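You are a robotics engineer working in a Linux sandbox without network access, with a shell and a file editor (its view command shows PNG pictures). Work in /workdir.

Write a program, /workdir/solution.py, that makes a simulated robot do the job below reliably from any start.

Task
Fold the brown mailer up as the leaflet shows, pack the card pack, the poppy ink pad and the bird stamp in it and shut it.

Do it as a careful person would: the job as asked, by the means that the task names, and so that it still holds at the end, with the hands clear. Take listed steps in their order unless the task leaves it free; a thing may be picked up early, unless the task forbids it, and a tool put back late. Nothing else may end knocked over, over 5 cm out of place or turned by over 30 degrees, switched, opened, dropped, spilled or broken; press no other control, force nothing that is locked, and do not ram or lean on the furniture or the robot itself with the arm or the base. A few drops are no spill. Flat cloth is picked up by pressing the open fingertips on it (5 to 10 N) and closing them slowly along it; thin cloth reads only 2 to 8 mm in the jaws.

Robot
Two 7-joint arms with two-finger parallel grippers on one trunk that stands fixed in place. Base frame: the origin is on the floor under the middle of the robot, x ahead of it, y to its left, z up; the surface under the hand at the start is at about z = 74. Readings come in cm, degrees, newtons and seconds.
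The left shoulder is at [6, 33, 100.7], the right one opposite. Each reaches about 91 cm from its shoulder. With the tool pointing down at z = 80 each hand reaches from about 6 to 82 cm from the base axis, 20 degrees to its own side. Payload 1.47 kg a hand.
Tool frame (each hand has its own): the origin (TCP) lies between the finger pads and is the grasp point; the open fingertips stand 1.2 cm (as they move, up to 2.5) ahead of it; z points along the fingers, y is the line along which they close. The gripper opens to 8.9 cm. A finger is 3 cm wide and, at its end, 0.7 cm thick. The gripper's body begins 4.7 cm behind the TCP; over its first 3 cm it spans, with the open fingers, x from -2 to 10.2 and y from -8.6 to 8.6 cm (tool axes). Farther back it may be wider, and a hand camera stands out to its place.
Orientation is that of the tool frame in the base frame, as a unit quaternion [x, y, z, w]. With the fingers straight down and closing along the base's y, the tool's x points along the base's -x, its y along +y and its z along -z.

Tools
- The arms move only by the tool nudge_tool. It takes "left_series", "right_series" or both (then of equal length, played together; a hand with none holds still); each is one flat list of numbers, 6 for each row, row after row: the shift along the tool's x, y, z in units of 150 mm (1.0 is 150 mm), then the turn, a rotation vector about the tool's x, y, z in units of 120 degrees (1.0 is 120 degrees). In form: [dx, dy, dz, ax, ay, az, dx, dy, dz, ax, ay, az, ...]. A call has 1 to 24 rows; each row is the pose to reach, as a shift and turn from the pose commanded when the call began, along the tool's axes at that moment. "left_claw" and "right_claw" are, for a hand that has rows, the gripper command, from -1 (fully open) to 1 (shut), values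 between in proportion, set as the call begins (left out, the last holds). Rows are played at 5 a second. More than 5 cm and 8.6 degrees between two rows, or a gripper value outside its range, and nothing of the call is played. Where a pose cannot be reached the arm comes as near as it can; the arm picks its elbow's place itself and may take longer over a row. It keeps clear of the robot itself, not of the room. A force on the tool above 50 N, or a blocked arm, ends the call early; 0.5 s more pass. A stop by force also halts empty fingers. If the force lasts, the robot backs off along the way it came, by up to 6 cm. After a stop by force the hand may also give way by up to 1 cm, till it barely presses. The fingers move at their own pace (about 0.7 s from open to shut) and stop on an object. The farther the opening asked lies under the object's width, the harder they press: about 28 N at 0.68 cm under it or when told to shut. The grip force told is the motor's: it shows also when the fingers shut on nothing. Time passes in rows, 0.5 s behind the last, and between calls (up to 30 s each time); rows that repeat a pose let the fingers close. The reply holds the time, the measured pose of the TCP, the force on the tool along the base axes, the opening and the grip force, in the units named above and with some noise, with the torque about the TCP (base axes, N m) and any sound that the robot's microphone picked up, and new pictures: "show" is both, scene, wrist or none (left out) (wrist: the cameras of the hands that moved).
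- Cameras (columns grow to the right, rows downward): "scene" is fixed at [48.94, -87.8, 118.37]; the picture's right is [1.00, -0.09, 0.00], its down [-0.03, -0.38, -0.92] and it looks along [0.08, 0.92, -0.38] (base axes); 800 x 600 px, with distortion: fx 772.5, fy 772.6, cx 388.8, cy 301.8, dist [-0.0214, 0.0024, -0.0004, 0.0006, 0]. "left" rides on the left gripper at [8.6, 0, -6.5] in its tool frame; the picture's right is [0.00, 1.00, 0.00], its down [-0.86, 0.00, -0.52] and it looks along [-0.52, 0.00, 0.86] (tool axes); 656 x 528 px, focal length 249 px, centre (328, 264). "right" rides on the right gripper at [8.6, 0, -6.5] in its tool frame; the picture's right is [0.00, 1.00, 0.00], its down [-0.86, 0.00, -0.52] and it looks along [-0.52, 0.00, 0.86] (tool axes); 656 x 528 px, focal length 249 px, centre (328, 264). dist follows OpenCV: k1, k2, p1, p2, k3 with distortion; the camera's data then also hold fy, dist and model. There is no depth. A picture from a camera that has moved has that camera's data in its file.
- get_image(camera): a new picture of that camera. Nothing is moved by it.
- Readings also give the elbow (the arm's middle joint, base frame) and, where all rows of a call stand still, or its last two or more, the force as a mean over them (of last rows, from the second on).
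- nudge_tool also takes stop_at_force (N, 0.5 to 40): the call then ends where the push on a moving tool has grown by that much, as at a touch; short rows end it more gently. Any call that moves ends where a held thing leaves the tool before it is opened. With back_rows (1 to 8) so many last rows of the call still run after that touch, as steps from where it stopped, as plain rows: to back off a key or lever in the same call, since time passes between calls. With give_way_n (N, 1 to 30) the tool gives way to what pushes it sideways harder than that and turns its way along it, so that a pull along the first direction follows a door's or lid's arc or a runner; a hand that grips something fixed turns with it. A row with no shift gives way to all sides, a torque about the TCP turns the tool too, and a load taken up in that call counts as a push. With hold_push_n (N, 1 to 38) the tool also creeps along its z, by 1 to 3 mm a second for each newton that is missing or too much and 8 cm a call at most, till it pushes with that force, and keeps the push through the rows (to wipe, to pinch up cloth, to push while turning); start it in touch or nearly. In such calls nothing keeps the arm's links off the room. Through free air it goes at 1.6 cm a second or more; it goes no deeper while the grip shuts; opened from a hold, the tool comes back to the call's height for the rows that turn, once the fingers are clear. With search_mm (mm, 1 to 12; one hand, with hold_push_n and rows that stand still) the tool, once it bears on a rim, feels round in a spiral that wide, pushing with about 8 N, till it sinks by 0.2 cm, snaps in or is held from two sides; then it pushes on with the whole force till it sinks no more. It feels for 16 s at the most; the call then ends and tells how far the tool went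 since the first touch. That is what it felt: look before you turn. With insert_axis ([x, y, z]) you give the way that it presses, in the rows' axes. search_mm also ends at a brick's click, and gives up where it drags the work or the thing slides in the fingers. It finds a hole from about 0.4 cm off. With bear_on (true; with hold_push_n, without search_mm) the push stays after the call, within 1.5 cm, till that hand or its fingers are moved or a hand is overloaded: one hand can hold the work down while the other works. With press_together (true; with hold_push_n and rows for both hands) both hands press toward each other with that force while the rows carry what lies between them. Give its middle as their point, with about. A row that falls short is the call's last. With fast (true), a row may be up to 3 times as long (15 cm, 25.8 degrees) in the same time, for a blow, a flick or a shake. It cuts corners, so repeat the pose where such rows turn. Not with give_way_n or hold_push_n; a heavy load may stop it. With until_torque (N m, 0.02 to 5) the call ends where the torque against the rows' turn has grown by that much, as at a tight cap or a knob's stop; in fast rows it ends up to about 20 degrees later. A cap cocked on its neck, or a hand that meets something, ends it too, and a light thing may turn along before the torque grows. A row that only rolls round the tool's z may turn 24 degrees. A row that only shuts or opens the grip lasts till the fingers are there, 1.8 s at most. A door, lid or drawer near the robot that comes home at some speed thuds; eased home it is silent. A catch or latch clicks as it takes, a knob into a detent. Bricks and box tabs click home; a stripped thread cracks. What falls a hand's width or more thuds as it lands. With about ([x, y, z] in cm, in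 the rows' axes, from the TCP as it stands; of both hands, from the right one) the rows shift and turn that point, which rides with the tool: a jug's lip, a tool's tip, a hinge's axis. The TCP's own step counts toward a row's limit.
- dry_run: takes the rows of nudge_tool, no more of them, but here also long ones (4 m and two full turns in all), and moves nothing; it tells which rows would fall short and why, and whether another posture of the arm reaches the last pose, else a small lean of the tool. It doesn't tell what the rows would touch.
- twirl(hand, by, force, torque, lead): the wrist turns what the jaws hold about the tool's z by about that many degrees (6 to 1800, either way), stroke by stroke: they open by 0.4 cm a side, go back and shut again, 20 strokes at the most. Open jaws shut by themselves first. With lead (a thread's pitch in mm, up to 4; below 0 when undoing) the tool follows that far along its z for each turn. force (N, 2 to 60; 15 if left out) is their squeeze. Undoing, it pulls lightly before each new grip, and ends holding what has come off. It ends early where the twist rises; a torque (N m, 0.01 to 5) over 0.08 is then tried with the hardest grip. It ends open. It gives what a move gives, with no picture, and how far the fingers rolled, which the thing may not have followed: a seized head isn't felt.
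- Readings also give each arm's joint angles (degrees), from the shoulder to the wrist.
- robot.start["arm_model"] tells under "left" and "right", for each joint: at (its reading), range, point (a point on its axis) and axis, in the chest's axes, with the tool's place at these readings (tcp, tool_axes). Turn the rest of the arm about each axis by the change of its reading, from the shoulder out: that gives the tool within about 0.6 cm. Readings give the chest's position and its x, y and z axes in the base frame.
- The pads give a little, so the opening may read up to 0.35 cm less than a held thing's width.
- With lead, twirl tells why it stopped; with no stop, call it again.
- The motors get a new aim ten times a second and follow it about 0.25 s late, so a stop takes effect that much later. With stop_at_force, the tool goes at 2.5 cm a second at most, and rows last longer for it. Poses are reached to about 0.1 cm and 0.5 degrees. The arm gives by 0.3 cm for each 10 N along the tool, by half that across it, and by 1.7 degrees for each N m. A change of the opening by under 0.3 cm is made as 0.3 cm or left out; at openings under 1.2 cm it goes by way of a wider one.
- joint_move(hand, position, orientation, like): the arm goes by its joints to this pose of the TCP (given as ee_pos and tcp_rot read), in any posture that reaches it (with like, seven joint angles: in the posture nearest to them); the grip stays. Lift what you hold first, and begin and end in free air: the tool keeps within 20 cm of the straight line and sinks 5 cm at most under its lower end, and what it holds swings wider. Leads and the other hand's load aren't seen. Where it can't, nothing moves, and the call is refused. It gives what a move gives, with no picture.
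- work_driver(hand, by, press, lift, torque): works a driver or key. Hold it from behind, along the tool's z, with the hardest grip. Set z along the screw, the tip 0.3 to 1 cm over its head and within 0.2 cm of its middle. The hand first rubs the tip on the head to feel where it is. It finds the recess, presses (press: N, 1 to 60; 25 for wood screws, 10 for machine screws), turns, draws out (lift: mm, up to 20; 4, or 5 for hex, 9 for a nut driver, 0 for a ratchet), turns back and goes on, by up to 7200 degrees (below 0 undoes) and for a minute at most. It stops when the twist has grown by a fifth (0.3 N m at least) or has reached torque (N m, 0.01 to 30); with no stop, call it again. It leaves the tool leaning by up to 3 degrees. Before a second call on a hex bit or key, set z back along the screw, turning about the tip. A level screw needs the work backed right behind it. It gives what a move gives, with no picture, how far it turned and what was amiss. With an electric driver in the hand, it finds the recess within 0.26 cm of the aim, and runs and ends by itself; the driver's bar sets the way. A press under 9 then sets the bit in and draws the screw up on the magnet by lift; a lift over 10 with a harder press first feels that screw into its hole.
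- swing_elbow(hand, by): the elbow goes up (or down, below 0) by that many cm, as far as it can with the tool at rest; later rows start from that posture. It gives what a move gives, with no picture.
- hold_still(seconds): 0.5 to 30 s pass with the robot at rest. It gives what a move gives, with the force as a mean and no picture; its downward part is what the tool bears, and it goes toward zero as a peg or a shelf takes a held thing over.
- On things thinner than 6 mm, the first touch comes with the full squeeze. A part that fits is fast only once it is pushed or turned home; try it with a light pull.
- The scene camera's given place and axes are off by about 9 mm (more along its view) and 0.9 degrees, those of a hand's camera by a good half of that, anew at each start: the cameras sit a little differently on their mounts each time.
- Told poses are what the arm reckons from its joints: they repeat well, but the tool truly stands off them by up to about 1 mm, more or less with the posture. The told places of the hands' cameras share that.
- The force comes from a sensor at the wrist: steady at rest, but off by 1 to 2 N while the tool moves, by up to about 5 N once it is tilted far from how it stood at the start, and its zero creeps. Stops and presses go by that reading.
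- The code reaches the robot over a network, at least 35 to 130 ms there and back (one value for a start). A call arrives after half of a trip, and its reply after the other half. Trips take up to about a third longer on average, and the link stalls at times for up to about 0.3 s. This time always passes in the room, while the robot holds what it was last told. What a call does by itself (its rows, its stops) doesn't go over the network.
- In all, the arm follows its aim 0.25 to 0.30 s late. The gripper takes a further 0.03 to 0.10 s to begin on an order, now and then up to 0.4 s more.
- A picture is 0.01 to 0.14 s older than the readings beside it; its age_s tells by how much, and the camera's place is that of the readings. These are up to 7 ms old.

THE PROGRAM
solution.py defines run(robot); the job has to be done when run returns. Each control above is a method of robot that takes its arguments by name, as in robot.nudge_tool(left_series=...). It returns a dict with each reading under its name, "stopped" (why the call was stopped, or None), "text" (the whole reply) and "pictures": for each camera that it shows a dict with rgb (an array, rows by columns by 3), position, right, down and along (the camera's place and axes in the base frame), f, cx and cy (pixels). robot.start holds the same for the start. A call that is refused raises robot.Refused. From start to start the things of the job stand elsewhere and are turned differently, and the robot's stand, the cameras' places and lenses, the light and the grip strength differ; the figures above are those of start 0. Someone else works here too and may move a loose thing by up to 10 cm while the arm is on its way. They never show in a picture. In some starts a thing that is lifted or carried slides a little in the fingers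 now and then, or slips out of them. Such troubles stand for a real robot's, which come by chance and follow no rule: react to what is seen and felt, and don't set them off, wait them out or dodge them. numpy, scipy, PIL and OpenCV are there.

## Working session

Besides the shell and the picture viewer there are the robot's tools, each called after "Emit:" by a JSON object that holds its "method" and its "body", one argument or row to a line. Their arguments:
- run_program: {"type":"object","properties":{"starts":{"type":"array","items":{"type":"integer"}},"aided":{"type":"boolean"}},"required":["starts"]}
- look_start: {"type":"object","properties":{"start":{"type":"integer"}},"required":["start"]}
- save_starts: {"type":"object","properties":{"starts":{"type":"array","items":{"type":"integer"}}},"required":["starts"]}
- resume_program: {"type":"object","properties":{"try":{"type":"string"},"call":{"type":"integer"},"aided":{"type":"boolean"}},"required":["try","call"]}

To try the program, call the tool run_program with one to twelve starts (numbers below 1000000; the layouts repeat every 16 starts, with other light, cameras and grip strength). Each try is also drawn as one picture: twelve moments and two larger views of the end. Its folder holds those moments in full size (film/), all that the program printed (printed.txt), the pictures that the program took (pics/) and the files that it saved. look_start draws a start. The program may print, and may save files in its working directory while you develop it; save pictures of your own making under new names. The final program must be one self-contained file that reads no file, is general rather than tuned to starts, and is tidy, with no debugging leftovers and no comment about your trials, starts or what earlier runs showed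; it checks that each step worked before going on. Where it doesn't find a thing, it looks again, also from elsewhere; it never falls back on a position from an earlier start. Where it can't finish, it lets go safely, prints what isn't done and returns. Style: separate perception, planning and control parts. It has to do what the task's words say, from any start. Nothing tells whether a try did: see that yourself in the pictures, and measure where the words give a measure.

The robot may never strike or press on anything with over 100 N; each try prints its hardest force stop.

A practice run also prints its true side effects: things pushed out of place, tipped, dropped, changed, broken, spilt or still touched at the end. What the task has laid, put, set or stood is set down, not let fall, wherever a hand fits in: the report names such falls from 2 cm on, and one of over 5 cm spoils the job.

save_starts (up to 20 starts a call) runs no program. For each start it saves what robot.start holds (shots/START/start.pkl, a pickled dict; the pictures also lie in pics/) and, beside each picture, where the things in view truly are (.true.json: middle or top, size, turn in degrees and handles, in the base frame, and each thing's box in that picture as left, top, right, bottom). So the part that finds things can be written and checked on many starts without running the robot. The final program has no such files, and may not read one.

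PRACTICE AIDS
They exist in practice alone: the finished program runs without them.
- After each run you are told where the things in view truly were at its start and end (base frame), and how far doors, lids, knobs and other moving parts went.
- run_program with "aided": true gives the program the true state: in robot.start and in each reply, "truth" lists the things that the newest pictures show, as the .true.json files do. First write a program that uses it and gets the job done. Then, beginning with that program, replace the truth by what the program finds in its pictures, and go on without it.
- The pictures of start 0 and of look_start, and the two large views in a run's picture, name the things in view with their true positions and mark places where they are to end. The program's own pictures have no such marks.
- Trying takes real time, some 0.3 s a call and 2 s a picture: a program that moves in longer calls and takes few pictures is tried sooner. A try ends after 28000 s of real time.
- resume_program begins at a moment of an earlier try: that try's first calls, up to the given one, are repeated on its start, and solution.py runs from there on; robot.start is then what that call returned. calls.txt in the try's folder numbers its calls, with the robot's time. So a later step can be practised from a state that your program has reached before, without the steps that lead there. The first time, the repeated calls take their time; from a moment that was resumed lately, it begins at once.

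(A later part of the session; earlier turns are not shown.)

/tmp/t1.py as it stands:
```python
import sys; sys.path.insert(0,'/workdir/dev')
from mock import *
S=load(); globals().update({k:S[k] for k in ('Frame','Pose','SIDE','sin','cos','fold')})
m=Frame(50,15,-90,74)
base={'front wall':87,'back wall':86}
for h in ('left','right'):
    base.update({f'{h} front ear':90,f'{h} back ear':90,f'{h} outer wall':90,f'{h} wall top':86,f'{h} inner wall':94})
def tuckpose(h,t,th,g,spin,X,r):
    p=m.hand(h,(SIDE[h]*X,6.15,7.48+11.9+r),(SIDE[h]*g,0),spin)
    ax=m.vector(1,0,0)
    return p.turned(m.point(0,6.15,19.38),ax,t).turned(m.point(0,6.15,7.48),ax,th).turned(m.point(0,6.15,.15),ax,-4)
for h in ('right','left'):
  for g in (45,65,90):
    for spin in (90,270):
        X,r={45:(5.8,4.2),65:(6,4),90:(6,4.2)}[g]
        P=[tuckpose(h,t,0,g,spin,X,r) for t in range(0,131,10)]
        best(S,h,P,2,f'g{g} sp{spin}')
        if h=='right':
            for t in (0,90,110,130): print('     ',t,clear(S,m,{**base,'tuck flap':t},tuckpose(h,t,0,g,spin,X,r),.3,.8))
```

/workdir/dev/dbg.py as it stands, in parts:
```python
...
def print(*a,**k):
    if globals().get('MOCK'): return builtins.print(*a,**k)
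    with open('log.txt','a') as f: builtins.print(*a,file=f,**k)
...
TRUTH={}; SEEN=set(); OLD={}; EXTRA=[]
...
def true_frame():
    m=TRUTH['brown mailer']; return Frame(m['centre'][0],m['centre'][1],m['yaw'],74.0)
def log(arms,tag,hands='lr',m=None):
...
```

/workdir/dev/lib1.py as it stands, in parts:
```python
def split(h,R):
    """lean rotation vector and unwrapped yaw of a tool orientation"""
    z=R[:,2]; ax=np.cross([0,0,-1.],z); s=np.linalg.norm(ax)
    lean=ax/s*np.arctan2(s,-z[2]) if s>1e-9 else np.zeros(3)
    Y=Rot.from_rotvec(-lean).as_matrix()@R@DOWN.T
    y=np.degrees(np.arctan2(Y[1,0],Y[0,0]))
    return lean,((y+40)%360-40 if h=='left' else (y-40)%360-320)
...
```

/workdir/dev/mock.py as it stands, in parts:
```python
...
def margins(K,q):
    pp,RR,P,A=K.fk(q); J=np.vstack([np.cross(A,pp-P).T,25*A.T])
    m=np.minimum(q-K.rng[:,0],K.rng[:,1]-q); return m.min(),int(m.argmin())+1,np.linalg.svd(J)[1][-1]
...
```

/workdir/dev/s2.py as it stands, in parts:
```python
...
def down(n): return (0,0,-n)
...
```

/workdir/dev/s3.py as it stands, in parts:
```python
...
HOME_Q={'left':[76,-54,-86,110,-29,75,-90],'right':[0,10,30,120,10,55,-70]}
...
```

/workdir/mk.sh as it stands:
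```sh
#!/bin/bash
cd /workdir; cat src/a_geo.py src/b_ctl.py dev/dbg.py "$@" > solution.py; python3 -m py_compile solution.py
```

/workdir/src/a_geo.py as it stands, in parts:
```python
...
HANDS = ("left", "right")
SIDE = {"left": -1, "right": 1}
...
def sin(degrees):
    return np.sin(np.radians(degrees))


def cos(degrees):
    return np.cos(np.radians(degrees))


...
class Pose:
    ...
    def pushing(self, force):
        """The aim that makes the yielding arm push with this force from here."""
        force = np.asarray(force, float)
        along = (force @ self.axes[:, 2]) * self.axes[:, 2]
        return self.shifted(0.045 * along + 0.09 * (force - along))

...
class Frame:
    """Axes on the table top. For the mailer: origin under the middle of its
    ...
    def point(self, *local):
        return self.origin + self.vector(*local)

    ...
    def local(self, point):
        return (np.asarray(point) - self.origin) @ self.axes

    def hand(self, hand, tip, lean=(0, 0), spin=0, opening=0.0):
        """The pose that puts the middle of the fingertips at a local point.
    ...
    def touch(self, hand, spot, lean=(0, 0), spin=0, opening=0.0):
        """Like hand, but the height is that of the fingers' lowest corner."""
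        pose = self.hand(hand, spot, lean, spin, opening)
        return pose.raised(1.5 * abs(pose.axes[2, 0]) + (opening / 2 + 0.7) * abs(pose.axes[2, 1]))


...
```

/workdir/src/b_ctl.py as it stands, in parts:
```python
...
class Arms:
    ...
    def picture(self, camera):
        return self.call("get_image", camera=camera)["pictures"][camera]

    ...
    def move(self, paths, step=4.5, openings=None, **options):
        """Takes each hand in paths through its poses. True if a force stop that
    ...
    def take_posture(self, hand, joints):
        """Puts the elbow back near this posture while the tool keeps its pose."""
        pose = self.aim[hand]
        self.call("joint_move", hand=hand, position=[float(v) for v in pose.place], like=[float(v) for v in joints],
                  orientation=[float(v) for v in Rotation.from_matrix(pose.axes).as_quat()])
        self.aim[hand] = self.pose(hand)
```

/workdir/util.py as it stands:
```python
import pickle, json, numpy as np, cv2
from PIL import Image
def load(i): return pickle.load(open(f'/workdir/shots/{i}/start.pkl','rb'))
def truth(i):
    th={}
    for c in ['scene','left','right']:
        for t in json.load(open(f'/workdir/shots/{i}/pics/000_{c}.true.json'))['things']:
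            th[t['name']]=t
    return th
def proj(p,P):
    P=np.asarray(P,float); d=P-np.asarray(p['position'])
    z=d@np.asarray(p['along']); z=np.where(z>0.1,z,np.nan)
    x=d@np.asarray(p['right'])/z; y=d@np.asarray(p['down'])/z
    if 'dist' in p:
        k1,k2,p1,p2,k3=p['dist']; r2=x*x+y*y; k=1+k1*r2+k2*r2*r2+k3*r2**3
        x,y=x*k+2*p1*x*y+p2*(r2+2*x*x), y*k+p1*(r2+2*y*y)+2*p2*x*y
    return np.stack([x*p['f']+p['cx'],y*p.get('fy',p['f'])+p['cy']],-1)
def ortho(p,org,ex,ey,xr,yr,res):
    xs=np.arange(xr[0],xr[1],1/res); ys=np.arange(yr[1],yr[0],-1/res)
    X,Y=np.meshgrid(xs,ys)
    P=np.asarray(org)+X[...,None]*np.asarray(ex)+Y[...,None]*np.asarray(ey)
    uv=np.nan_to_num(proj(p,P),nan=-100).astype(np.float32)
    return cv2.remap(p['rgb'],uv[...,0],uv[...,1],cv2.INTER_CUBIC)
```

View /workdir/v/m.png

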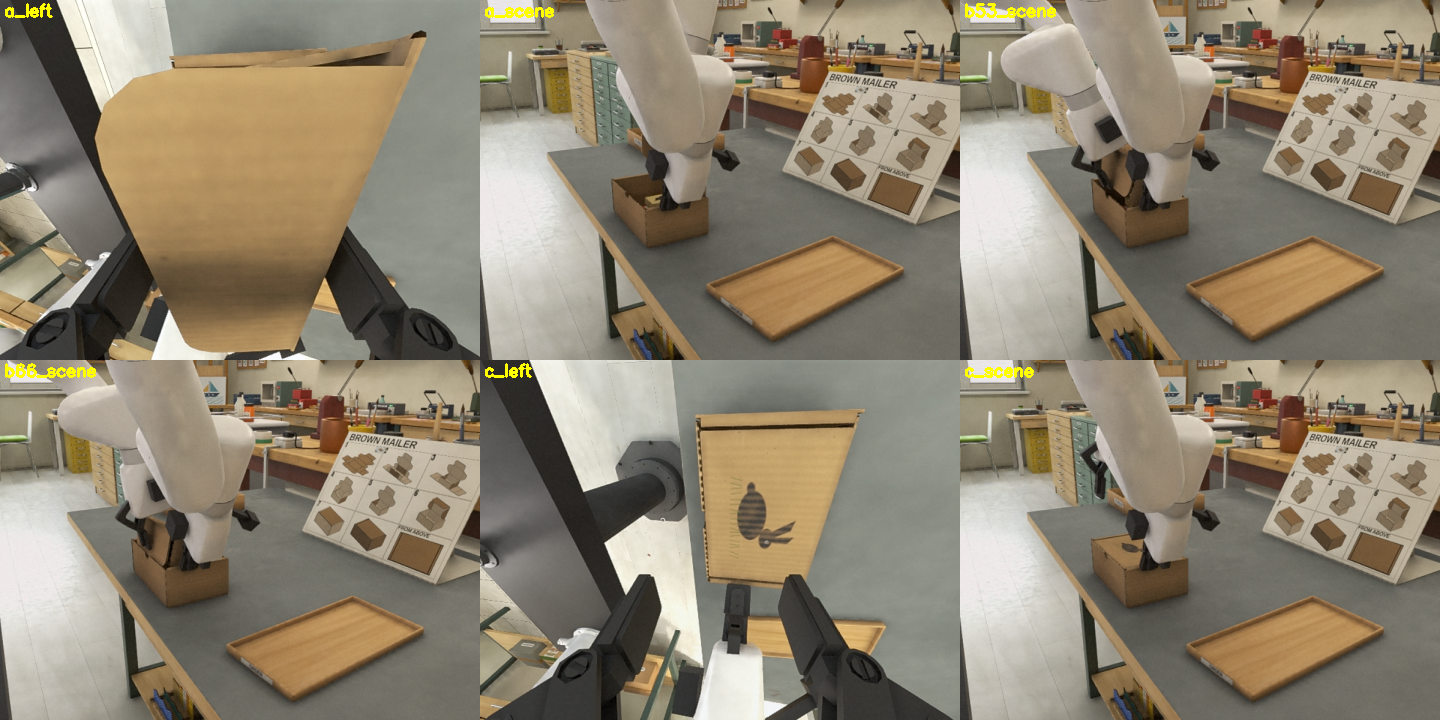

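```bash
cd /workdir
python3 -c "
from util import *
for i in range(16):
    t=truth(i); m=t['brown mailer']; r=t['order tray']; a=np.radians(r['yaw']); R=np.array([[np.cos(a),-np.sin(a)],[np.sin(a),np.cos(a)]])
    C=np.array([[sx*7.5,sy*14.5] for sx in(-1,1) for sy in(-1,1)])@R.T+r['centre'][:2]; k=C[:,1].argmax()
    print(i,m['centre'][:2],m['yaw'],'tray',r['centre'][:2],r['yaw'],'topcorner',C[k].round(0),[ (t[n]['centre'][:2],t[n]['yaw'],t[n]['size']) if i<2 else (t[n]['centre'][:2]) for n in('card pack','poppy ink pad','bird stamp')],[k for k in t if 'mailer' not in k and k not in ('card pack','poppy ink pad','bird stamp','order tray')])
"
```

```text
Traceback (most recent call last):
  File "<string>", line 4, in <module>
    t=truth(i); m=t['brown mailer']; r=t['order tray']; a=np.radians(r['yaw']); R=np.array([[np.cos(a),-np.sin(a)],[np.sin(a),np.cos(a)]])
                                       ~^^^^^^^^^^^^^^
KeyError: 'order tray'
```

View /workdir/v/maps.png

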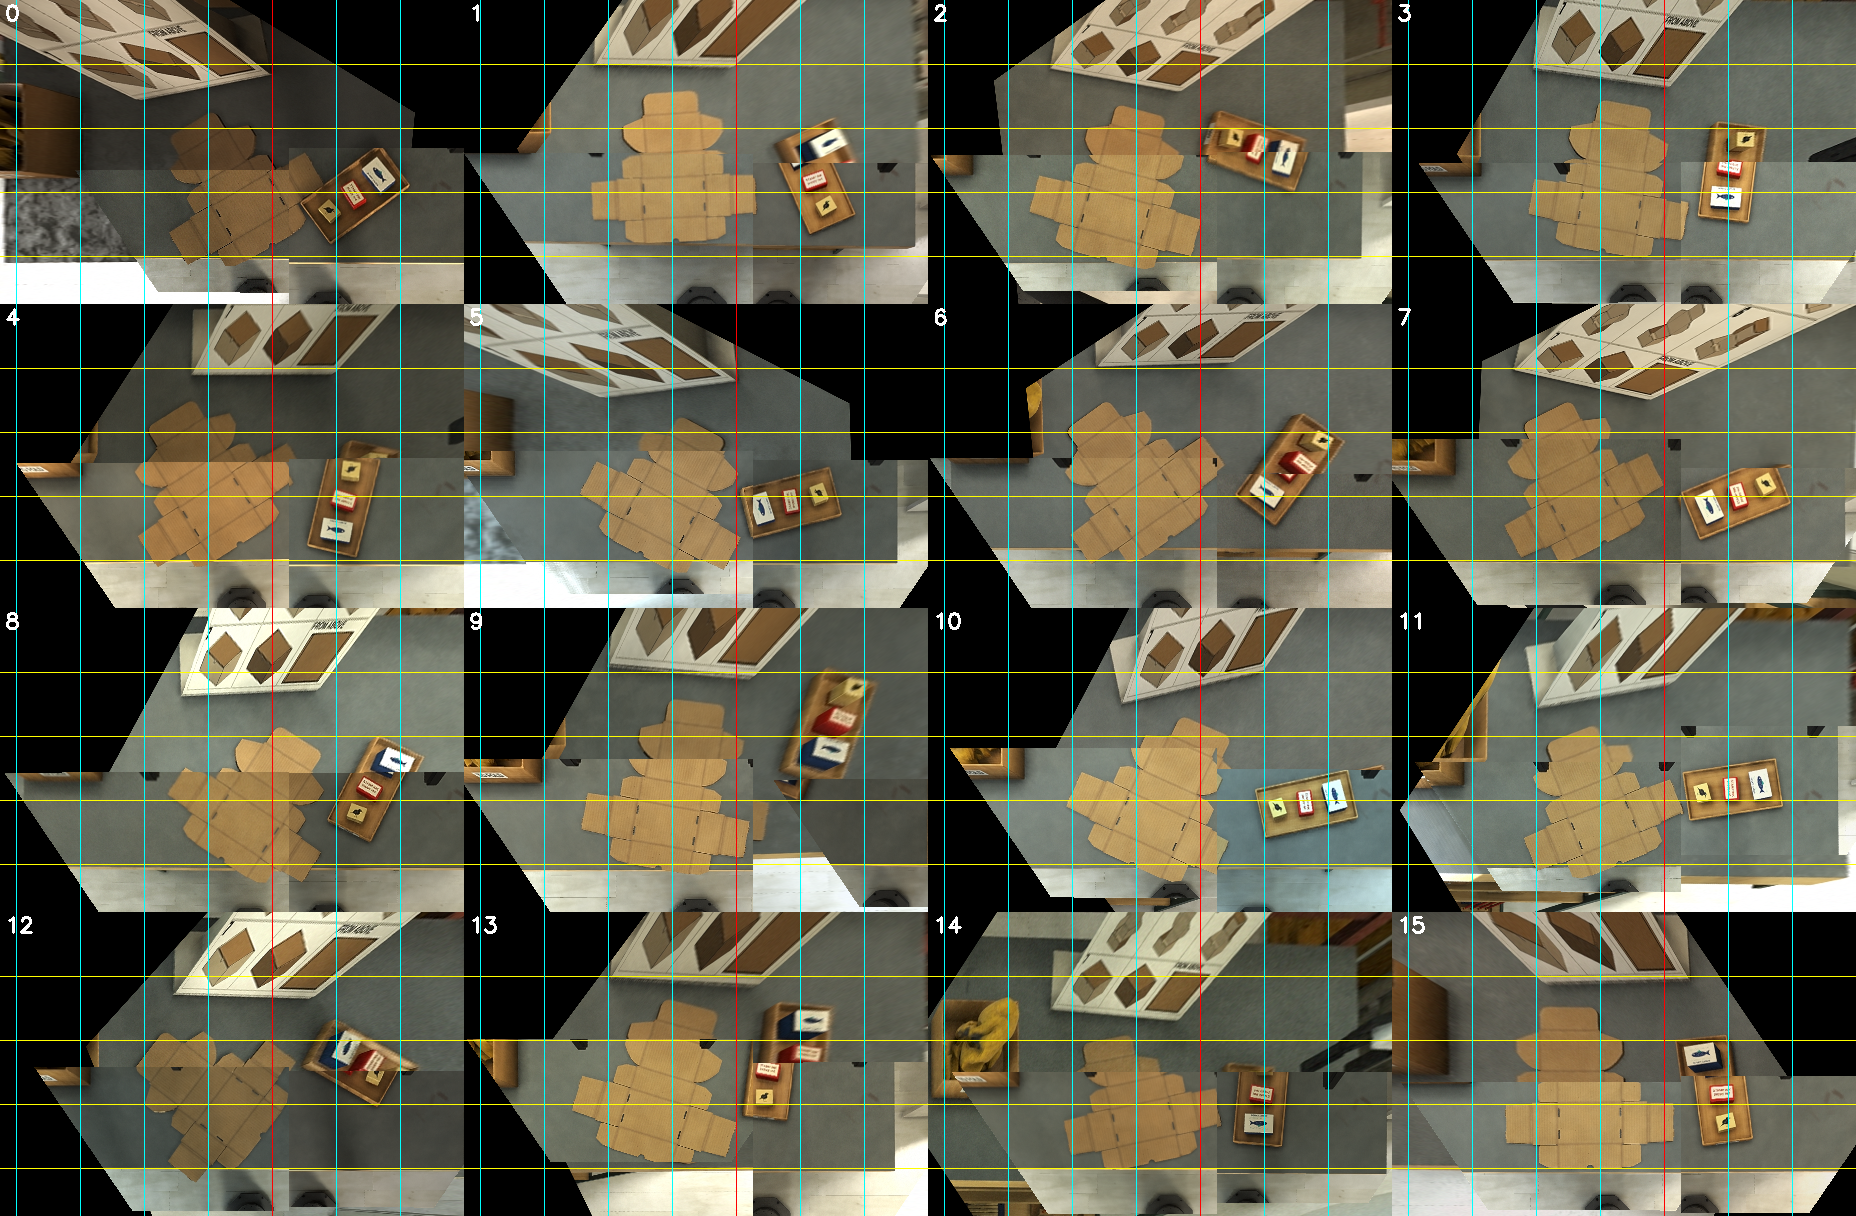

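```bash
cd /workdir && python3 -c "
from util import *
for i in range(16):
    t=truth(i); m=t['brown mailer']; s=load(i); c=s['pictures']['scene']
    o=f\"{i} {m['centre']} {m['yaw']} {m['size']} cam{np.round(c['position'])} f{c['f']:.0f} \"
    for n in('card pack','poppy ink pad','bird stamp'):
        if n in t:
            p=t[n]['centre']; az=np.degrees(np.arctan2(p[1]+33,p[0]-6)); o+=f\"|{p[0]:.0f},{p[1]:.0f} d{np.hypot(p[0]-6,p[1]+33):.0f} rel{(t[n]['yaw']-az+90)%180-90:.0f} {t[n]['size'][0]} \"
        else: o+='|- '
    print(o, s['left_ee_pos'],s['right_ee_pos'])
"; grep -h -E "^(seesaw|under|hold|a96|a52|a143|held|free|back|a142|ear|lid|pinch|locked|screw|press)" runs/02[3-9]*/log.txt runs/03[0-6]*/log.txt | cut -c1-200 | head -70
```

```text
0 [54.5, 7.8, 74.1] -60.0 [19.6, 12.3, 0.3] cam[ 49. -88. 118.] f772 |64,-33 d58 rel40 8.5 |59,-26 d53 rel25 7.0 |54,-19 d50 rel26 5.0  [45.67, 7.75, 97.39] [41.9, -27.1, 108.26]
1 [57.9, 19.8, 74.1] -87.0 [19.6, 12.3, 0.3] cam[ 32.  93. 104.] f653 |71,-20 d67 rel-75 8.5 |63,-23 d58 rel-80 7.0 |55,-27 d50 rel-67 5.0  [43.11, 16.78, 105.27] [41.91, -19.62, 103.53]
2 [53.1, 26.3, 74.1] -106.0 [19.6, 12.3, 0.3] cam[ 55.  95. 124.] f603 |69,-25 d63 rel-23 8.5 |72,-17 d68 rel-37 7.0 |74,-9 d73 rel-33 5.0  [47.12, 24.19, 100.89] [42.42, -18.52, 106.42]
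3 [54.8, 18.1, 74.1] -100.0 [19.6, 12.3, 0.3] cam[ 22.  79. 125.] f659 |57,-18 d53 rel70 8.5 |66,-20 d61 rel66 7.0 |74,-20 d69 rel79 5.0  [43.77, 15.13, 101.64] [43.51, -15.72, 102.15]
4 [55.2, 17.9, 74.1] -58.0 [19.6, 12.3, 0.3] cam[ 17.  81. 126.] f657 |49,-19 d45 rel62 8.5 |58,-21 d53 rel60 7.0 |66,-23 d61 rel73 5.0  [43.57, 15.64, 103.36] [41.47, -20.51, 106.53]
5 [53.1, 24.2, 74.1] -118.0 [19.6, 12.3, 0.3] cam[ 61. -79. 109.] f699 |55,-8 d55 rel-10 8.5 |57,-16 d54 rel-8 7.0 |60,-25 d54 rel11 5.0  [47.94, 26.34, 102.51] [43.36, -16.21, 104.12]
6 [57.8, 17.0, 74.1] -55.0 [19.6, 12.3, 0.3] cam[ 59.  92. 117.] f682 |60,-21 d55 rel43 8.5 |67,-26 d61 rel43 7.0 |74,-31 d68 rel58 5.0  [43.18, 16.7, 105.31] [39.73, -23.75, 103.7]
7 [56.9, 24.1, 74.1] -62.0 [19.6, 12.3, 0.3] cam[ 70.  97. 121.] f640 |55,-13 d53 rel3 8.5 |58,-22 d54 rel6 7.0 |62,-29 d56 rel24 5.0  [45.9, 20.52, 108.2] [44.36, -13.15, 100.56]
8 [52.7, 9.4, 74.1] -123.0 [19.6, 12.3, 0.3] cam[ 18.  66. 122.] f660 |71,-34 d65 rel67 8.5 |63,-30 d57 rel56 7.0 |55,-26 d50 rel61 5.0  [37.32, 11.85, 107.73] [38.74, -25.3, 106.22]
9 [52.7, 21.3, 74.1] -100.0 [19.6, 12.3, 0.3] cam[ 21.  84. 108.] f672 |66,-17 d62 rel57 8.5 |75,-20 d70 rel54 7.0 |83,-23 d77 rel68 5.0  [42.14, 19.02, 107.17] [44.1, -67.8, 98.8]
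10 [52.3, 16.2, 74.1] -114.0 [19.6, 12.3, 0.3] cam[  7.  69. 124.] f735 |60,-41 d55 rel24 8.5 |58,-32 d52 rel7 7.0 |56,-24 d51 rel8 5.0  [48.56, 12.38, 104.09] [37.57, -27.03, 108.29]
11 [52.5, 19.5, 74.1] -69.0 [19.6, 12.3, 0.3] cam[  3. 113. 112.] f805 |65,-30 d59 rel9 8.5 |64,-21 d59 rel-7 7.0 |62,-12 d60 rel-5 5.0  [49.11, 20.96, 99.28] [60.43, -27.05, 99.2]
12 [57.7, 14.1, 74.1] -37.0 [19.6, 12.3, 0.3] cam[ 35.  89. 113.] f741 |77,-16 d73 rel-39 8.5 |72,-24 d67 rel-41 7.0 |68,-31 d62 rel-25 5.0  [45.0, 10.81, 102.62] [45.64, -19.18, 100.85]
13 [56.3, 26.2, 74.1] -107.0 [19.6, 12.3, 0.3] cam[ 27.  92. 105.] f745 |78,-11 d76 rel69 8.5 |70,-10 d68 rel59 7.0 |61,-9 d60 rel66 5.0  [58.93, 29.89, 97.6] [44.1, -14.02, 105.08]
14 [54.1, 18.4, 74.1] -78.0 [19.6, 12.3, 0.3] cam[-21. 136. 155.] f805 |54,-19 d50 rel72 8.5 |63,-20 d58 rel68 7.0 |71,-20 d67 rel80 5.0  [43.79, 14.92, 102.76] [46.86, -22.11, 99.66]
15 [53.7, 23.5, 74.1] -89.0 [19.6, 12.3, 0.3] cam[ 19. -65. 112.] f760 |70,-16 d67 rel86 8.5 |62,-18 d58 rel78 7.0 |53,-19 d49 rel86 5.0  [44.24, 25.85, 98.87] [44.09, -14.14, 100.9]
seesaw #7 t14 |l[0.0 -11.3 -0.6] F[0.3 -1.7 6.1] w8.93 |r[19.0 20.9 4.0] F[-0.1 0.2 -0.9] | F=-5 c=(47.3,23.3,78.5,-89.0,26)
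under #10 t15 |l[0.1 -11.4 -0.5] F[0.9 -1.5 6.0] w8.93 |r[10.5 20.8 2.8] F[-0.3 0.2 -0.5] | B=-2 c=(47.4,23.3,78.3,-89.0,25)
hold #13 t20 |l[-1.0 -1.2 0.3] F[-1.7 -6.6 23.8] w8.93 |r[10.6 19.7 2.7] F[0.2 -0.3 -2.7] | F=1 B=13 lid=5 rw=17 c=(48.4,23.4,74.1,-89.0,0)
a96 #15 t25 |l[-1.0 -1.2 0.3] F[-1.6 -5.2 23.2] w8.93 |r[9.7 5.4 14.6] F[0.6 1.3 -0.1] | B=93 rw=9
a52 #16 t28 |l[-0.9 -1.2 0.3] F[-1.8 -5.1 23.0] w8.93 |r[9.9 16.1 10.6] F[1.0 0.6 -0.9] | B=55 lid=2
hold2 #19 t35 |l[-14.4 -1.1 1.4] F[6.2 -6.9 37.0] w6.28 |r[10.2 17.6 10.6] F[0.3 0.5 -0.9] | B=49 rw=7 c=(47.3,24.4,74.2,-90.0,0)
a143 #21 t40 |l[-14.4 -1.1 1.4] F[6.0 -6.9 37.1] w6.28 |r[9.5 -4.3 10.3] F[-0.1 2.1 0.3] | lbe=-3 lid=9 c=(47.3,24.4,74.2,-90.0,0)
held #23 t50 |l[-14.4 -1.1 1.4] F[6.0 -6.7 37.0] w6.28 |r[9.5 -4.3 10.3] F[0.0 1.3 0.4] | rbe=-2
free #25 t54 |l[-14.5 -1.1 1.4] F[5.8 -7.1 37.1] w6.28 |r[20.9 16.2 15.4] F[0.4 0.1 -0.9] | B=77 lbe=-1 lid=1
a142 #30 t69 |l[-15.3 2.1 1.4] F[6.1 -7.4 37.3] w6.32 |r[-4.6 -3.3 3.2] F[0.5 -4.9 5.9] | F=138 lfe=-3 rfe=-2 c=(47.4,24.5,74.1,-90.0,0)
held #31 t80 |l[-15.3 2.1 1.4] F[5.9 -7.0 37.1] w6.32 |r[-4.6 -3.2 3.1] F[-0.7 -3.4 4.7] | lfe=-6 rfe=-6
back #32 t82 |l[-15.3 2.1 1.4] F[5.9 -7.1 37.3] w6.32 |r[-4.5 -10.1 4.1] F[-0.0 -0.2 -0.4] | F=82 lfe=-1 rfe=-1 c=(47.4,24.5,74.2,-90.0,0)
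free #34 t87 |l[-22.0 -4.1 16.3] F[-0.2 0.2 0.1] w5.93 |r[28.2 -2.1 20.0] F[0.2 0.4 0.0] | 
ear1 #8 t105 |l[-3.5 -6.1 3.7] F[-2.0 -0.6 3.9] w0.31 |r[6.1 2.9 3.0] F[0.4 -0.0 -0.5] | rbe=137 c=(47.3,24.7,74.2,-90.0,0)
ear-1 #12 t114 |l[-3.5 -6.1 3.7] F[-1.4 -0.3 3.6] w0.27 |r[6.1 -2.9 3.0] F[0.5 1.2 -0.7] | rfe=148 c=(47.3,24.7,74.2,-90.0,0)
under #19 t124 |l[-3.1 -6.1 3.9] F[-16.8 -3.0 7.1] w0.31 |r[24.3 -0.1 3.2] F[11.3 1.9 4.6] | lt=1 lo=0 ri=17 rt=14 B=69 c=(47.5,26.0,74.4,-89.0,1)
free #34 t139 |l[-3.2 -6.1 3.7] F[-0.6 0.0 1.9] w0.27 |r[18.3 -0.2 16.1] F[-0.0 -0.3 -0.4] w3.0 | 
held #10 t103 |r[9.5 -4.3 10.3] F[-0.6 1.0 0.6] | rw=8 lbe=-3 lid=8 rbe=-2 c=(47.3,24.4,74.2,-90.0,0)
under #6 t124 |l[-3.4 -6.1 3.7] F[0.4 -0.4 3.1] w0.27 |r[22.0 -0.0 2.9] F[-0.4 0.0 -0.6] | ri=7 F=90 rt=7 ro=15 lt=1 c=(47.4,24.6,74.2,-90.0,0)
ear1 #7 t100 |l[-6.2 2.7 2.8] F[-0.6 -0.2 0.5] |r[4.5 -6.2 3.8] F[1.2 -1.1 4.0] w0.31 | lbe=138 B=76 c=(47.2,24.4,74.2,-90.0,0)
ear-1 #11 t110 |l[-6.2 -3.0 2.8] F[-1.0 0.8 -0.1] |r[4.5 -6.2 3.8] F[2.8 0.2 4.0] w0.27 | lfe=149 c=(47.3,24.3,74.2,-90.0,0)
press #20 t126 |l[-9.6 -0.2 0.4] F[-1.0 -2.7 8.0] w1.99 |r[4.5 -6.2 3.7] F[0.4 -0.2 2.1] w0.27 | lbe=79 c=(47.2,24.4,74.1,-90.0,0)
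lid #24 t134 |l[-9.6 -0.2 0.4] F[-0.1 -2.4 7.3] w1.95 |r[9.4 6.3 14.7] F[0.8 1.6 -0.1] | rw=8 B=92 lid=2 c=(47.1,24.3,74.2,-91.0,0)
pinch #27 t141 |l[-9.3 -0.3 0.4] F[1.6 -1.0 7.6] w0.31 |r[9.4 6.4 14.7] F[-0.5 0.4 -0.4] | lfe=91 lbe=90 rw=6 c=(47.0,24.5,74.1,-92.0,0)
locked #29 t146 |l[-9.3 -0.1 0.4] F[1.1 -1.3 6.5] w0.31 |r[26.0 6.7 14.0] F[-0.2 0.2 -0.7] | c=(47.0,24.5,74.1,-91.0,0)
ear1 #32 t152 |l[-9.3 -0.1 0.4] F[-4.9 -0.9 7.4] w0.35 |r[7.0 2.3 2.8] F[7.6 1.0 0.9] | lbe=92 rw=15 rbe=134 c=(47.6,24.9,74.3,-88.0,1)
ear-1 #36 t163 |l[-9.3 -0.1 0.4] F[-0.6 0.3 6.2] w0.31 |r[6.0 -3.1 2.7] F[0.8 0.9 -0.5] | rfe=145 c=(47.4,24.7,74.2,-89.0,0)
under #43 t173 |l[-9.4 -0.1 0.5] F[-0.8 -2.9 9.8] w0.35 |r[21.8 0.0 3.0] F[0.0 0.0 -0.5] | ri=10 rt=11 F=81 ro=10 B=90 c=(47.2,24.5,74.4,-90.0,1)
free #58 t190 |l[-9.4 0.1 0.4] F[-0.2 -0.7 6.7] w0.31 |r[17.9 0.3 15.9] F[0.1 -0.2 -0.4] w3.04 | ri=62 rt=42 c=(47.0,24.6,74.1,-90.0,0)
free #19 t197 |l[-9.3 0.1 0.4] F[0.7 -0.1 6.4] w0.31 |r[17.9 -0.9 15.8] F[0.2 -0.2 -0.3] w2.96 | F=83 c=(47.4,24.6,74.1,-88.0,0)
ear1 #11 t140 |l[-6.1 2.7 2.8] F[-0.4 0.0 0.5] |r[4.4 -6.2 3.5] F[-0.6 0.2 2.5] w0.31 | B=77 lbe=137 c=(47.5,24.3,74.2,-90.0,0)
ear-1 #15 t149 |l[-6.1 -2.9 2.8] F[-0.2 1.2 -0.1] |r[4.3 -6.2 3.5] F[1.6 -0.2 3.6] w0.27 | lfe=150 c=(47.5,24.2,74.2,-90.0,0)
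press #22 t163 |l[-9.6 -0.1 0.4] F[-1.1 -2.8 7.9] w1.95 |r[4.3 -6.1 3.5] F[-0.7 0.1 2.7] w0.27 | lbe=80 c=(47.4,24.3,74.1,-90.0,0)
lid #27 t170 |l[-9.5 -0.1 0.4] F[-0.7 -2.1 6.9] w1.95 |r[9.5 8.2 14.5] F[-0.4 0.1 -0.3] | F=83 B=86
pinch #30 t173 |l[-9.5 -0.2 1.6] F[0.4 -0.1 -0.2] w0.31 |r[9.4 8.5 14.5] F[-0.2 0.1 -0.4] | lfe=89 lbe=89 c=(47.3,24.3,74.2,-91.0,0)
locked #34 t176 |l[-9.4 -0.3 1.6] F[0.3 0.0 0.0] w0.31 |r[26.0 6.4 14.0] F[-0.0 0.1 -0.8] | c=(47.4,24.4,74.2,-91.0,0)
screw #12 t187 |l[-9.4 -0.2 0.8] F[-0.3 -5.9 16.1] w0.31 |r[9.6 -0.2 11.0] F[1.2 0.2 0.0] | F=91 B=92 rw=-8 c=(47.5,24.4,74.2,-91.0,0)
screw #13 t187 |l[-9.4 -0.2 0.8] F[-0.0 -5.0 14.9] w0.31 |r[12.2 -0.5 8.3] F[1.4 0.6 -0.6] w3.47 | F=90 rw=-7 c=(47.5,24.4,74.2,-91.0,0)
screw #12 t186 |l[-9.4 -0.2 0.8] F[-0.0 -5.5 14.5] w0.31 |r[10.7 -0.6 9.5] F[0.8 0.7 -0.7] | F=90 rw=-8 c=(47.5,24.4,74.2,-91.0,0)
press 1.53 [1.8 -0.1 7.8] {'F': 83.0, 'ro': 90.5, 'rt': 81.3, 'ri': 21.9, 'rbe': 92.2, 'rfe': 92.9}
press 1.21 [-0.2 -0.7 4.2] {'F': 86.0, 'ro': 90.3, 'rt': 99.0, 'ri': 14.9, 'rbe': 89.9, 'rfe': 89.9}
press 0.93 [0.4 -0.3 4.9] {'F': 89.0, 'B': 91.1, 'ro': 87.5, 'rt': 93.9, 'ri': 16.7, 'rfe': 89.4, 'lid': 0.3}
press 0.9 [-0.3 0.7 4.9] {'F': 89.3, 'B': 91.1, 'ro': 86.2, 'rt': 91.1, 'ri': 18.4, 'rfe': 89.3, 'lid': -0.5}
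press 0.87 [1.0 -0.8 5.7] {'F': 89.6, 'B': 91.1, 'ro': 85.4, 'rt': 89.2, 'ri': 21.1, 'rfe': 89.2, 'lid': -0.9}
screw #6 t187 |l[-9.4 -0.2 1.1] F[-0.4 -4.0 7.8] w0.31 |r[10.7 -0.6 9.5] F[0.6 0.4 -0.5] | ri=3 lfe=90 lbe=90 rt=4 rw=6 ro=89 rfe=89 rbe=90 F=87 c=(47.5,24.4,74.1,-91.0,0)
free #50 t240 |l[-15.9 -1.9 17.9] F[-0.3 0.3 -0.2] w3.0 |r[9.5 -0.9 2.6] F[1.1 1.3 8.6] w0.94 | lbe=66 rt=77
```

```bash
cd /workdir && cat > /tmp/t3.py <<'E'
exec(open('/tmp/t1.py').read().split('def tuckpose')[0])
K=KIN['right']; print(K.rng.tolist(), K.pt.round(1).tolist(), K.at)
for z in (75,77,82,88):
  for d in np.arange(68,80,.5):
    f=Frame(6+d*cos(15),-33+d*sin(15),-90,74); p=f.hand('right',(0,0,z-74),(0,0),30,5)
    q,ok=K.ik(p.place,p.axes,[15,50,0,60,0,90,-120],it=200)
    if not ok: print(z,'fail',d,last); break
    last=(q.round(0),margins(K,q))
E
python3 /tmp/t3.py
```

```text
[[-175.0, 175.0], [-116.0, 118.0], [-175.0, 175.0], [-3.0, 181.0], [-175.0, 175.0], [-95.0, 178.0], [-175.0, 175.0]] [[6.0, -33.0, 100.7], [6.0, -33.0, 100.7], [3.5, -52.8, 122.1], [7.7, -50.9, 124.5], [36.1, -32.0, 133.0], [36.1, -32.0, 133.0], [41.9, -27.1, 123.3]] [  82.73  -43.03  -49.38  117.59  -31.29   93.19 -139.69]
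75 fail 72.5 (array([  14.,   71.,    3.,   37.,   -3.,   72., -134.]), (np.float64(39.78237952734324), 4, np.float64(2.1949706675388567)))
77 fail 72.5 (array([  14.,   70.,    3.,   36.,   -2.,   74., -134.]), (np.float64(38.723120256909), 4, np.float64(2.023831996336408)))
82 fail 72.0 (array([  14.,   65.,    3.,   37.,   -2.,   78., -134.]), (np.float64(39.6360958085738), 4, np.float64(2.1454064698123116)))
88 fail 71.0 (array([  14.,   60.,    3.,   36.,   -2.,   84., -134.]), (np.float64(38.69448432255564), 4, np.float64(1.9904056510879133)))
```

```bash
cd /workdir && df -h /workdir | tail -1 && du -sh runs && cat >> dev/dbg.py <<'E'
def snap(arms,name,cams=('left','right','scene')):
    if globals().get('MOCK'): return
    pics={}; seen=set()
    for c in cams:
        p=dict(arms.picture(c)); seen|=SEEN; p['rgb']=cv2.imencode('.png',p['rgb'])[1]; pics[c]=p
    snap.n=getattr(snap,'n',0)+1
    pickle.dump({'pics':pics,'truth':dict(TRUTH),'seen':seen,'reply':{k:v for k,v in arms.reply.items() if k not in('pictures','truth','text')}},open(f'snap_{snap.n:02d}_{name}.pkl','wb'))
E
cat > dev/s8.py <<'E'

BASE=Frame(0,0,-90,74)
def survey_poses():
    P=lambda h,x,y,z,lean,spin: BASE.hand(h,(-y,x,z),lean,spin)
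    return [{'left':P('left',54,30,22,(-30,0),90),'right':P('right',54,0,22,(30,0),90)},
            {'left':P('left',52,30,18,(-22,-15),175),'right':P('right',52,0,18,(28,-15),175)},
            {'left':P('left',49,26,20,(-12,0),5),'right':P('right',49,0,20,(15,0),15)}]
def survey(a):
    S=survey_poses(); a.move({h:[p] for h,p in S[0].items()},openings={'left':0,'right':0})
    for h in HANDS: a.take_posture(h,HOME_Q[h])
    for i,P in enumerate(S):
        a.move({h:[p] for h,p in P.items()}); snap(a,f'survey{i}',HANDS+(('scene',) if i==0 else ())); log(a,f'survey{i}','')
def drag(a,bench,goal,gain=1.0,F=8,step=1.5):
    m=true_frame(); turn=(goal.yaw-m.yaw)*gain; shift=(goal.origin-m.origin)*gain
    def P(h,k,Z):
        s=SIDE[h]; f=Frame(*(m.origin+shift*min(1,k*1.3))[:2],m.yaw+turn*k,74)
        return bench.touch(h,bench.local(f.point(s*13.5,0,Z))-[s*1.36,0,0],(s*25,0),90)
    a.move({h:[P(h,0,8),P(h,0,1.3)] for h in HANDS})
    a.move({h:[P(h,0,.3).pushing(down(F))] for h in HANDS},step=.7); log(a,'on')
    n=int(max(np.linalg.norm(shift)*1.3+abs(turn)*.24,3)/step)+1
    a.move({h:[P(h,k,.3).pushing(down(F)) for k in np.linspace(0,1,n+1)[1:]] for h in HANDS}); log(a,'dragged')
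    a.move({h:[P(h,1,1.5),bench.hand(h,bench.local(goal.point(SIDE[h]*17,2,18)),(SIDE[h]*30,0),90)] for h in HANDS}); snap(a,'drag',HANDS); log(a,'off','')
E
cat > dev/r.py <<'E'
@guarded
def run(a):
    m=true_frame(); bench=Frame(m.origin[0]-14,0,-90,74); goal=Frame(bench.origin[0]+7.6,25,-90,74); print('goal',goal.origin); log(a,'start','')
    survey(a); drag(a,bench,goal); drag(a,bench,goal)
E
./mk.sh dev/s[2-8].py dev/r.py; python3 dev/mock.py 57.7 14.1 -37 | head -6; python3 dev/mock.py 52.7 9.4 -123 | sed -n 5,7p;  python3 dev/mock.py 56.9 24.1 -62 | sed -n 5,7p
```

```text
/dev/vda        252G  1.9G   80G   3% /
426M	runs
goal [51.3 25.  74. ]
start      t0 hh99 aa99
survey0    t7 |l lim34(J7) sv5.5 dq6 [94 -49 -85 113 -21 68 -74] |r lim38(J7) sv6.0 dq6 [-5 13 32 108 26 50 -79] hh16 aa32
survey1    t10 |l lim43(J4) sv7.8 dq6 [67 -27 -69 138 -4 38 -6] |r lim53(J4) sv6.1 dq7 [4 4 29 128 33 24 -0] hh16 aa36
survey2    t15 |l lim41(J7) sv8.0 dq6 [97 -55 -73 123 -43 75 -134] |r lim39(J7) sv6.3 dq7 [-2 9 36 112 9 53 -136] hh10 aa26
on         t19 |l lim41(J4) sv10.5 dq8 [111 -45 -112 140 -36 28 -64] |r lim47(J7) sv5.5 dq9 [16 63 18 61 9 47 -72] hh10 aa24
survey2    t15 |l lim41(J7) sv8.0 dq6 [97 -55 -73 123 -43 75 -134] |r lim39(J7) sv6.3 dq7 [-2 9 36 112 9 53 -136] hh10 aa26
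on         t19 |l lim44(J1) sv10.0 dq6 [131 -57 -119 110 -35 41 -66] |r lim45(J7) sv6.4 dq6 [2 25 33 132 31 16 -89] hh10 aa26
dragged    t24 |l lim46(J4) sv10.3 dq3 [89 -49 -110 135 -35 43 -85] |r lim50(J4) sv6.4 dq2 [25 36 21 113 22 18 -69] hh10 aa29
survey2    t15 |l lim41(J7) sv8.0 dq6 [97 -55 -73 123 -43 75 -134] |r lim39(J7) sv6.3 dq7 [-2 9 36 112 9 53 -136] hh10 aa26
on         t19 |l lim46(J7) sv10.7 dq6 [98 -54 -111 127 -38 44 -79] |r lim48(J7) sv6.6 dq9 [22 59 19 69 8 41 -66] hh9 aa26
dragged    t22 |l lim52(J4) sv11.0 dq1 [96 -54 -111 126 -38 47 -82] |r lim61(J2) sv7.5 dq5 [20 41 24 105 12 22 -64] hh10 aa30
```

Emit:
{"method": "run_program", "body": {
  "starts": [0,1,2,5,6,8,9,12,13,14,20,26],
  "aided": true
}}

```text
start 0: the program ran to its end; ended at 38 s after 25 calls; force stops 0; side effects: none; picture: runs/041_start0/film.png
truly, at the start (base frame, cm): brown mailer middle [54.5, 7.8, 74.1], turned -60.0 degrees; card pack middle [64.2, -32.7, 75.2], turned -140.0 degrees; brown mailer inside top [54.9, 8.0, 74.3], turned -60.0 degrees; poppy ink pad middle [58.8, -25.5, 75.2], turned -147.0 degrees; bird stamp middle [53.8, -18.6, 75.3], turned -137.0 degrees; brown mailer front wall middle [46.1, 2.9, 74.1], turned to 0.0 degrees (shut 90.0, open 0.0); brown mailer left front ear middle [40.0, 13.5, 74.1], turned to -0.0 degrees (shut 90.0, open 0.0); brown mailer left outer wall middle [47.7, 19.4, 74.1], turned to 0.0 degrees (shut 90.0, open 0.0); brown mailer left wall top middle [45.6, 22.9, 74.1], turned to 0.0 degrees (shut 90.0, open 0.0); brown mailer right front ear middle [52.4, -7.7, 74.1], turned to -0.0 degrees (shut 90.0, open 0.0); brown mailer back wall middle [63.0, 12.8, 74.1], turned to -0.0 degrees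 (shut 90.0, open 0.0); brown mailer left inner wall middle [43.7, 26.3, 74.1], turned to 0.0 degrees (shut 90.0, open 0.0); brown mailer left back ear middle [56.6, 23.3, 74.1], turned to 0.0 degrees (shut 90.0, open 0.0); brown mailer right outer wall middle [61.3, -3.8, 74.1], turned to 0.0 degrees (shut 90.0, open 0.0); brown mailer right wall top middle [63.4, -7.3, 74.1], turned to 0.0 degrees (shut 90.0, open 0.0); brown mailer right back ear middle [69.1, 2.1, 74.1], turned to 0.0 degrees (shut 90.0, open 0.0)
truly, at the end (base frame, cm): brown mailer middle [48.7, 24.5, 74.2], turned -87.0 degrees; card pack middle [64.2, -32.7, 75.2], turned -140.0 degrees; brown mailer inside top [49.1, 24.6, 74.3], turned -87.0 degrees; poppy ink pad middle [58.8, -25.5, 75.2], turned -147.0 degrees; bird stamp middle [53.7, -18.7, 75.3], turned -137.0 degrees; brown mailer right wall top middle [49.5, 7.1, 74.2], turned to 0.2 degrees (shut 90.0, open 0.0); brown mailer left wall top middle [47.9, 42.0, 74.2], turned to 0.2 degrees (shut 90.0, open 0.0); brown mailer right inner wall middle [49.7, 3.2, 74.2], turned to 0.1 degrees (shut 90.0, open 0.0); brown mailer left inner wall middle [47.7, 45.9, 74.2], turned to 0.0 degrees (shut 90.0, open 0.0); brown mailer right outer wall middle [49.3, 11.1, 74.2], turned to 0.0 degrees (shut 90.0, open 0.0); brown mailer left outer wall middle [48.1, 38.0, 74.1], turned to -0.0 degrees (shut 90.0, open 0.0); brown mailer left back ear middle [57.8, 37.2, 74.2], turned to 0.0 degrees (shut 90.0, open 0.0); brown mailer right back ear middle [58.9, 12.7, 74.2], turned to 0.0 degrees (shut 90.0, open 0.0); brown mailer right front ear middle [39.6, 11.8, 74.2], turned to 0.0 degrees (shut 90.0, open 0.0); brown mailer left front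 ear middle [38.5, 36.3, 74.2], turned to 0.0 degrees (shut 90.0, open 0.0); brown mailer left lid wing middle [67.6, 36.9, 74.2], turned to 0.0 degrees (shut 90.0, open 0.0)
truly, parts that move: brown mailer front wall turns from 90 (shut) to 0 (open) degrees: 0 at the start, 0 to 0 on the way, 0 at the end; brown mailer left front ear turns from 90 (shut) to 0 (open) degrees: -0 at the start, -0 to -0 on the way, 0 at the end; brown mailer left outer wall turns from 90 (shut) to 0 (open) degrees: 0 at the start, 0 to 0 on the way, -0 at the end; brown mailer left wall top turns from 90 (shut) to 0 (open) degrees: 0 at the start, 0 to 0.2 on the way, 0.2 at the end; brown mailer right front ear turns from 90 (shut) to 0 (open) degrees: -0 at the start, -0 to -0 on the way, 0 at the end; brown mailer back wall turns from 90 (shut) to 0 (open) degrees: -0 at the start, -0 to -0 on the way, -0 at the end; brown mailer left inner wall turns from 90 (shut) to 0 (open) degrees: 0 at the start, 0 to 0 on the way, 0 at the end; brown mailer left back ear turns from 90 (shut) to 0 (open) degrees: 0 at the start, 0 to 0 on the way, 0 at the end

start 1: the program ran to its end; ended at 35 s after 25 calls; force stops 0; side effects: none; picture: runs/041_start1/film.png
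truly, at the start (base frame, cm): brown mailer middle [57.9, 19.8, 74.1], turned -87.0 degrees; card pack middle [71.3, -19.5, 75.2], turned -63.0 degrees; brown mailer inside top [58.3, 19.8, 74.3], turned -87.0 degrees; poppy ink pad middle [63.0, -23.2, 75.2], turned -70.0 degrees; bird stamp middle [55.3, -26.7, 75.3], turned -60.0 degrees; brown mailer front wall middle [48.1, 19.2, 74.1], turned to 0.0 degrees (shut 90.0, open 0.0); brown mailer right front ear middle [48.9, 7.0, 74.1], turned to -0.0 degrees (shut 90.0, open 0.0); brown mailer left front ear middle [47.5, 31.5, 74.1], turned to -0.0 degrees (shut 90.0, open 0.0); brown mailer right outer wall middle [58.7, 6.3, 74.1], turned to 0.0 degrees (shut 90.0, open 0.0); order tray middle [63.5, -23.0, 74.6], turned -66.0 degrees; brown mailer right wall top middle [58.9, 2.3, 74.1], turned to 0.0 degrees (shut 90.0, open 0.0); brown mailer left outer wall middle [57.1, 33.3, 74.1], turned to 0.0 degrees (shut 90.0, open 0.0); brown mailer right inner wall middle [59.1, -1.6, 74.1], turned to 0.0 degrees (shut 90.0, open 0.0); brown mailer left wall top middle [56.9, 37.2, 74.1], turned to 0.0 degrees (shut 90.0, open 0.0); brown mailer back wall middle [67.7, 20.3, 74.1], turned to -0.0 degrees (shut 90.0, open 0.0); brown mailer right back ear middle [68.2, 8.1, 74.1], turned to 0.0 degrees (shut 90.0, open 0.0)
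truly, at the end (base frame, cm): brown mailer middle [51.9, 24.8, 74.2], turned -89.0 degrees; card pack middle [71.3, -19.5, 75.2], turned -63.0 degrees; brown mailer inside top [52.3, 24.8, 74.3], turned -89.0 degrees; poppy ink pad middle [63.0, -23.2, 75.2], turned -70.0 degrees; bird stamp middle [55.3, -26.7, 75.3], turned -60.0 degrees; brown mailer right wall top middle [52.1, 7.3, 74.2], turned to 0.1 degrees (shut 90.0, open 0.0); brown mailer left wall top middle [51.7, 42.3, 74.2], turned to 0.1 degrees (shut 90.0, open 0.0); brown mailer right inner wall middle [52.2, 3.4, 74.2], turned to 0.0 degrees (shut 90.0, open 0.0); brown mailer left inner wall middle [51.7, 46.2, 74.2], turned to 0.0 degrees (shut 90.0, open 0.0); brown mailer right outer wall middle [52.1, 11.3, 74.1], turned to -0.0 degrees (shut 90.0, open 0.0); brown mailer left outer wall middle [51.8, 38.3, 74.1], turned to -0.0 degrees (shut 90.0, open 0.0); brown mailer left back ear middle [61.4, 37.2, 74.2], turned to 0.0 degrees (shut 90.0, open 0.0); brown mailer right back ear middle [61.7, 12.7, 74.2], turned to 0.0 degrees (shut 90.0, open 0.0); brown mailer right front ear middle [42.4, 12.4, 74.2], turned to 0.0 degrees (shut 90.0, open 0.0); brown mailer left front ear middle [42.1, 37.0, 74.2], turned to 0.0 degrees (shut 90.0, open 0.0); brown mailer left lid wing middle [71.2, 36.5, 74.2], turned to 0.0 degrees (shut 90.0, open 0.0)
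truly, parts that move: brown mailer front wall turns from 90 (shut) to 0 (open) degrees: 0 at the start, 0 to 0 on the way, 0 at the end; brown mailer right front ear turns from 90 (shut) to 0 (open) degrees: -0 at the start, -0 to -0 on the way, 0 at the end; brown mailer left front ear turns from 90 (shut) to 0 (open) degrees: -0 at the start, -0 to -0 on the way, 0 at the end; brown mailer right outer wall turns from 90 (shut) to 0 (open) degrees: 0 at the start, 0 to 0 on the way, -0 at the end; brown mailer right wall top turns from 90 (shut) to 0 (open) degrees: 0 at the start, 0 to 0.1 on the way, 0.1 at the end; brown mailer left outer wall turns from 90 (shut) to 0 (open) degrees: 0 at the start, 0 to 0 on the way, -0 at the end; brown mailer right inner wall turns from 90 (shut) to 0 (open) degrees: 0 at the start, 0 to 0 on the way, 0 at the end; brown mailer left wall top turns from 90 (shut) to 0 (open) degrees: 0 at the start, 0 to 0.1 on the way, 0.1 at the end

start 2: the program ran to its end; ended at 32 s after 25 calls; force stops 0; side effects: none; picture: runs/041_start2/film.png
truly, at the start (base frame, cm): brown mailer middle [53.1, 26.3, 74.1], turned -106.0 degrees; card pack middle [68.7, -25.2, 75.2], turned 164.0 degrees; brown mailer inside top [53.4, 26.2, 74.3], turned -106.0 degrees; poppy ink pad middle [71.7, -16.7, 75.2], turned 157.0 degrees; bird stamp middle [74.4, -8.6, 75.3], turned 167.0 degrees; brown mailer front wall middle [43.7, 28.9, 74.1], turned to 0.0 degrees (shut 90.0, open 0.0); brown mailer right front ear middle [40.5, 17.1, 74.1], turned to -0.0 degrees (shut 90.0, open 0.0); brown mailer right outer wall middle [49.4, 13.3, 74.1], turned to 0.0 degrees (shut 90.0, open 0.0); brown mailer right wall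 top middle [48.4, 9.4, 74.1], turned to 0.0 degrees (shut 90.0, open 0.0); brown mailer back wall middle [62.5, 23.6, 74.1], turned to -0.0 degrees (shut 90.0, open 0.0); brown mailer left front ear middle [47.1, 40.7, 74.1], turned to -0.0 degrees (shut 90.0, open 0.0); brown mailer right back ear middle [59.1, 11.9, 74.1], turned to 0.0 degrees (shut 90.0, open 0.0); brown mailer left outer wall middle [56.7, 39.3, 74.1], turned to 0.0 degrees (shut 90.0, open 0.0); brown mailer right inner wall middle [47.3, 5.7, 74.1], turned to 0.0 degrees (shut 90.0, open 0.0); brown mailer left wall top middle [57.8, 43.1, 74.1], turned to 0.0 degrees (shut 90.0, open 0.0); brown mailer left back ear middle [65.7, 35.5, 74.1], turned to 0.0 degrees (shut 90.0, open 0.0)
truly, at the end (base frame, cm): brown mailer middle [47.1, 25.1, 74.2], turned -92.0 degrees; card pack middle [68.7, -25.2, 75.2], turned 164.0 degrees; brown mailer inside top [47.5, 25.1, 74.3], turned -92.0 degrees; poppy ink pad middle [71.7, -16.7, 75.2], turned 157.0 degrees; bird stamp middle [74.4, -8.6, 75.3], turned 167.0 degrees; brown mailer left wall top middle [47.8, 42.6, 74.2], turned to 0.1 degrees (shut 90.0, open 0.0); brown mailer right wall top middle [46.5, 7.6, 74.2], turned to 0.1 degrees (shut 90.0, open 0.0); brown mailer left inner wall middle [47.9, 46.5, 74.2], turned to 0.0 degrees (shut 90.0, open 0.0); brown mailer right inner wall middle [46.4, 3.7, 74.2], turned to 0.0 degrees (shut 90.0, open 0.0); brown mailer left outer wall middle [47.6, 38.6, 74.2], turned to 0.0 degrees (shut 90.0, open 0.0); brown mailer right outer wall middle [46.6, 11.6, 74.2], turned to -0.0 degrees (shut 90.0, open 0.0); brown mailer right back ear middle [56.3, 12.5, 74.2], turned to 0.0 degrees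 (shut 90.0, open 0.0); brown mailer left back ear middle [57.2, 37.0, 74.2], turned to 0.0 degrees (shut 90.0, open 0.0); brown mailer left front ear middle [37.9, 37.7, 74.2], turned to 0.0 degrees (shut 90.0, open 0.0); brown mailer right front ear middle [37.0, 13.2, 74.2], turned to 0.0 degrees (shut 90.0, open 0.0); brown mailer right lid wing middle [66.2, 13.0, 74.2], turned to 0.0 degrees (shut 90.0, open 0.0)
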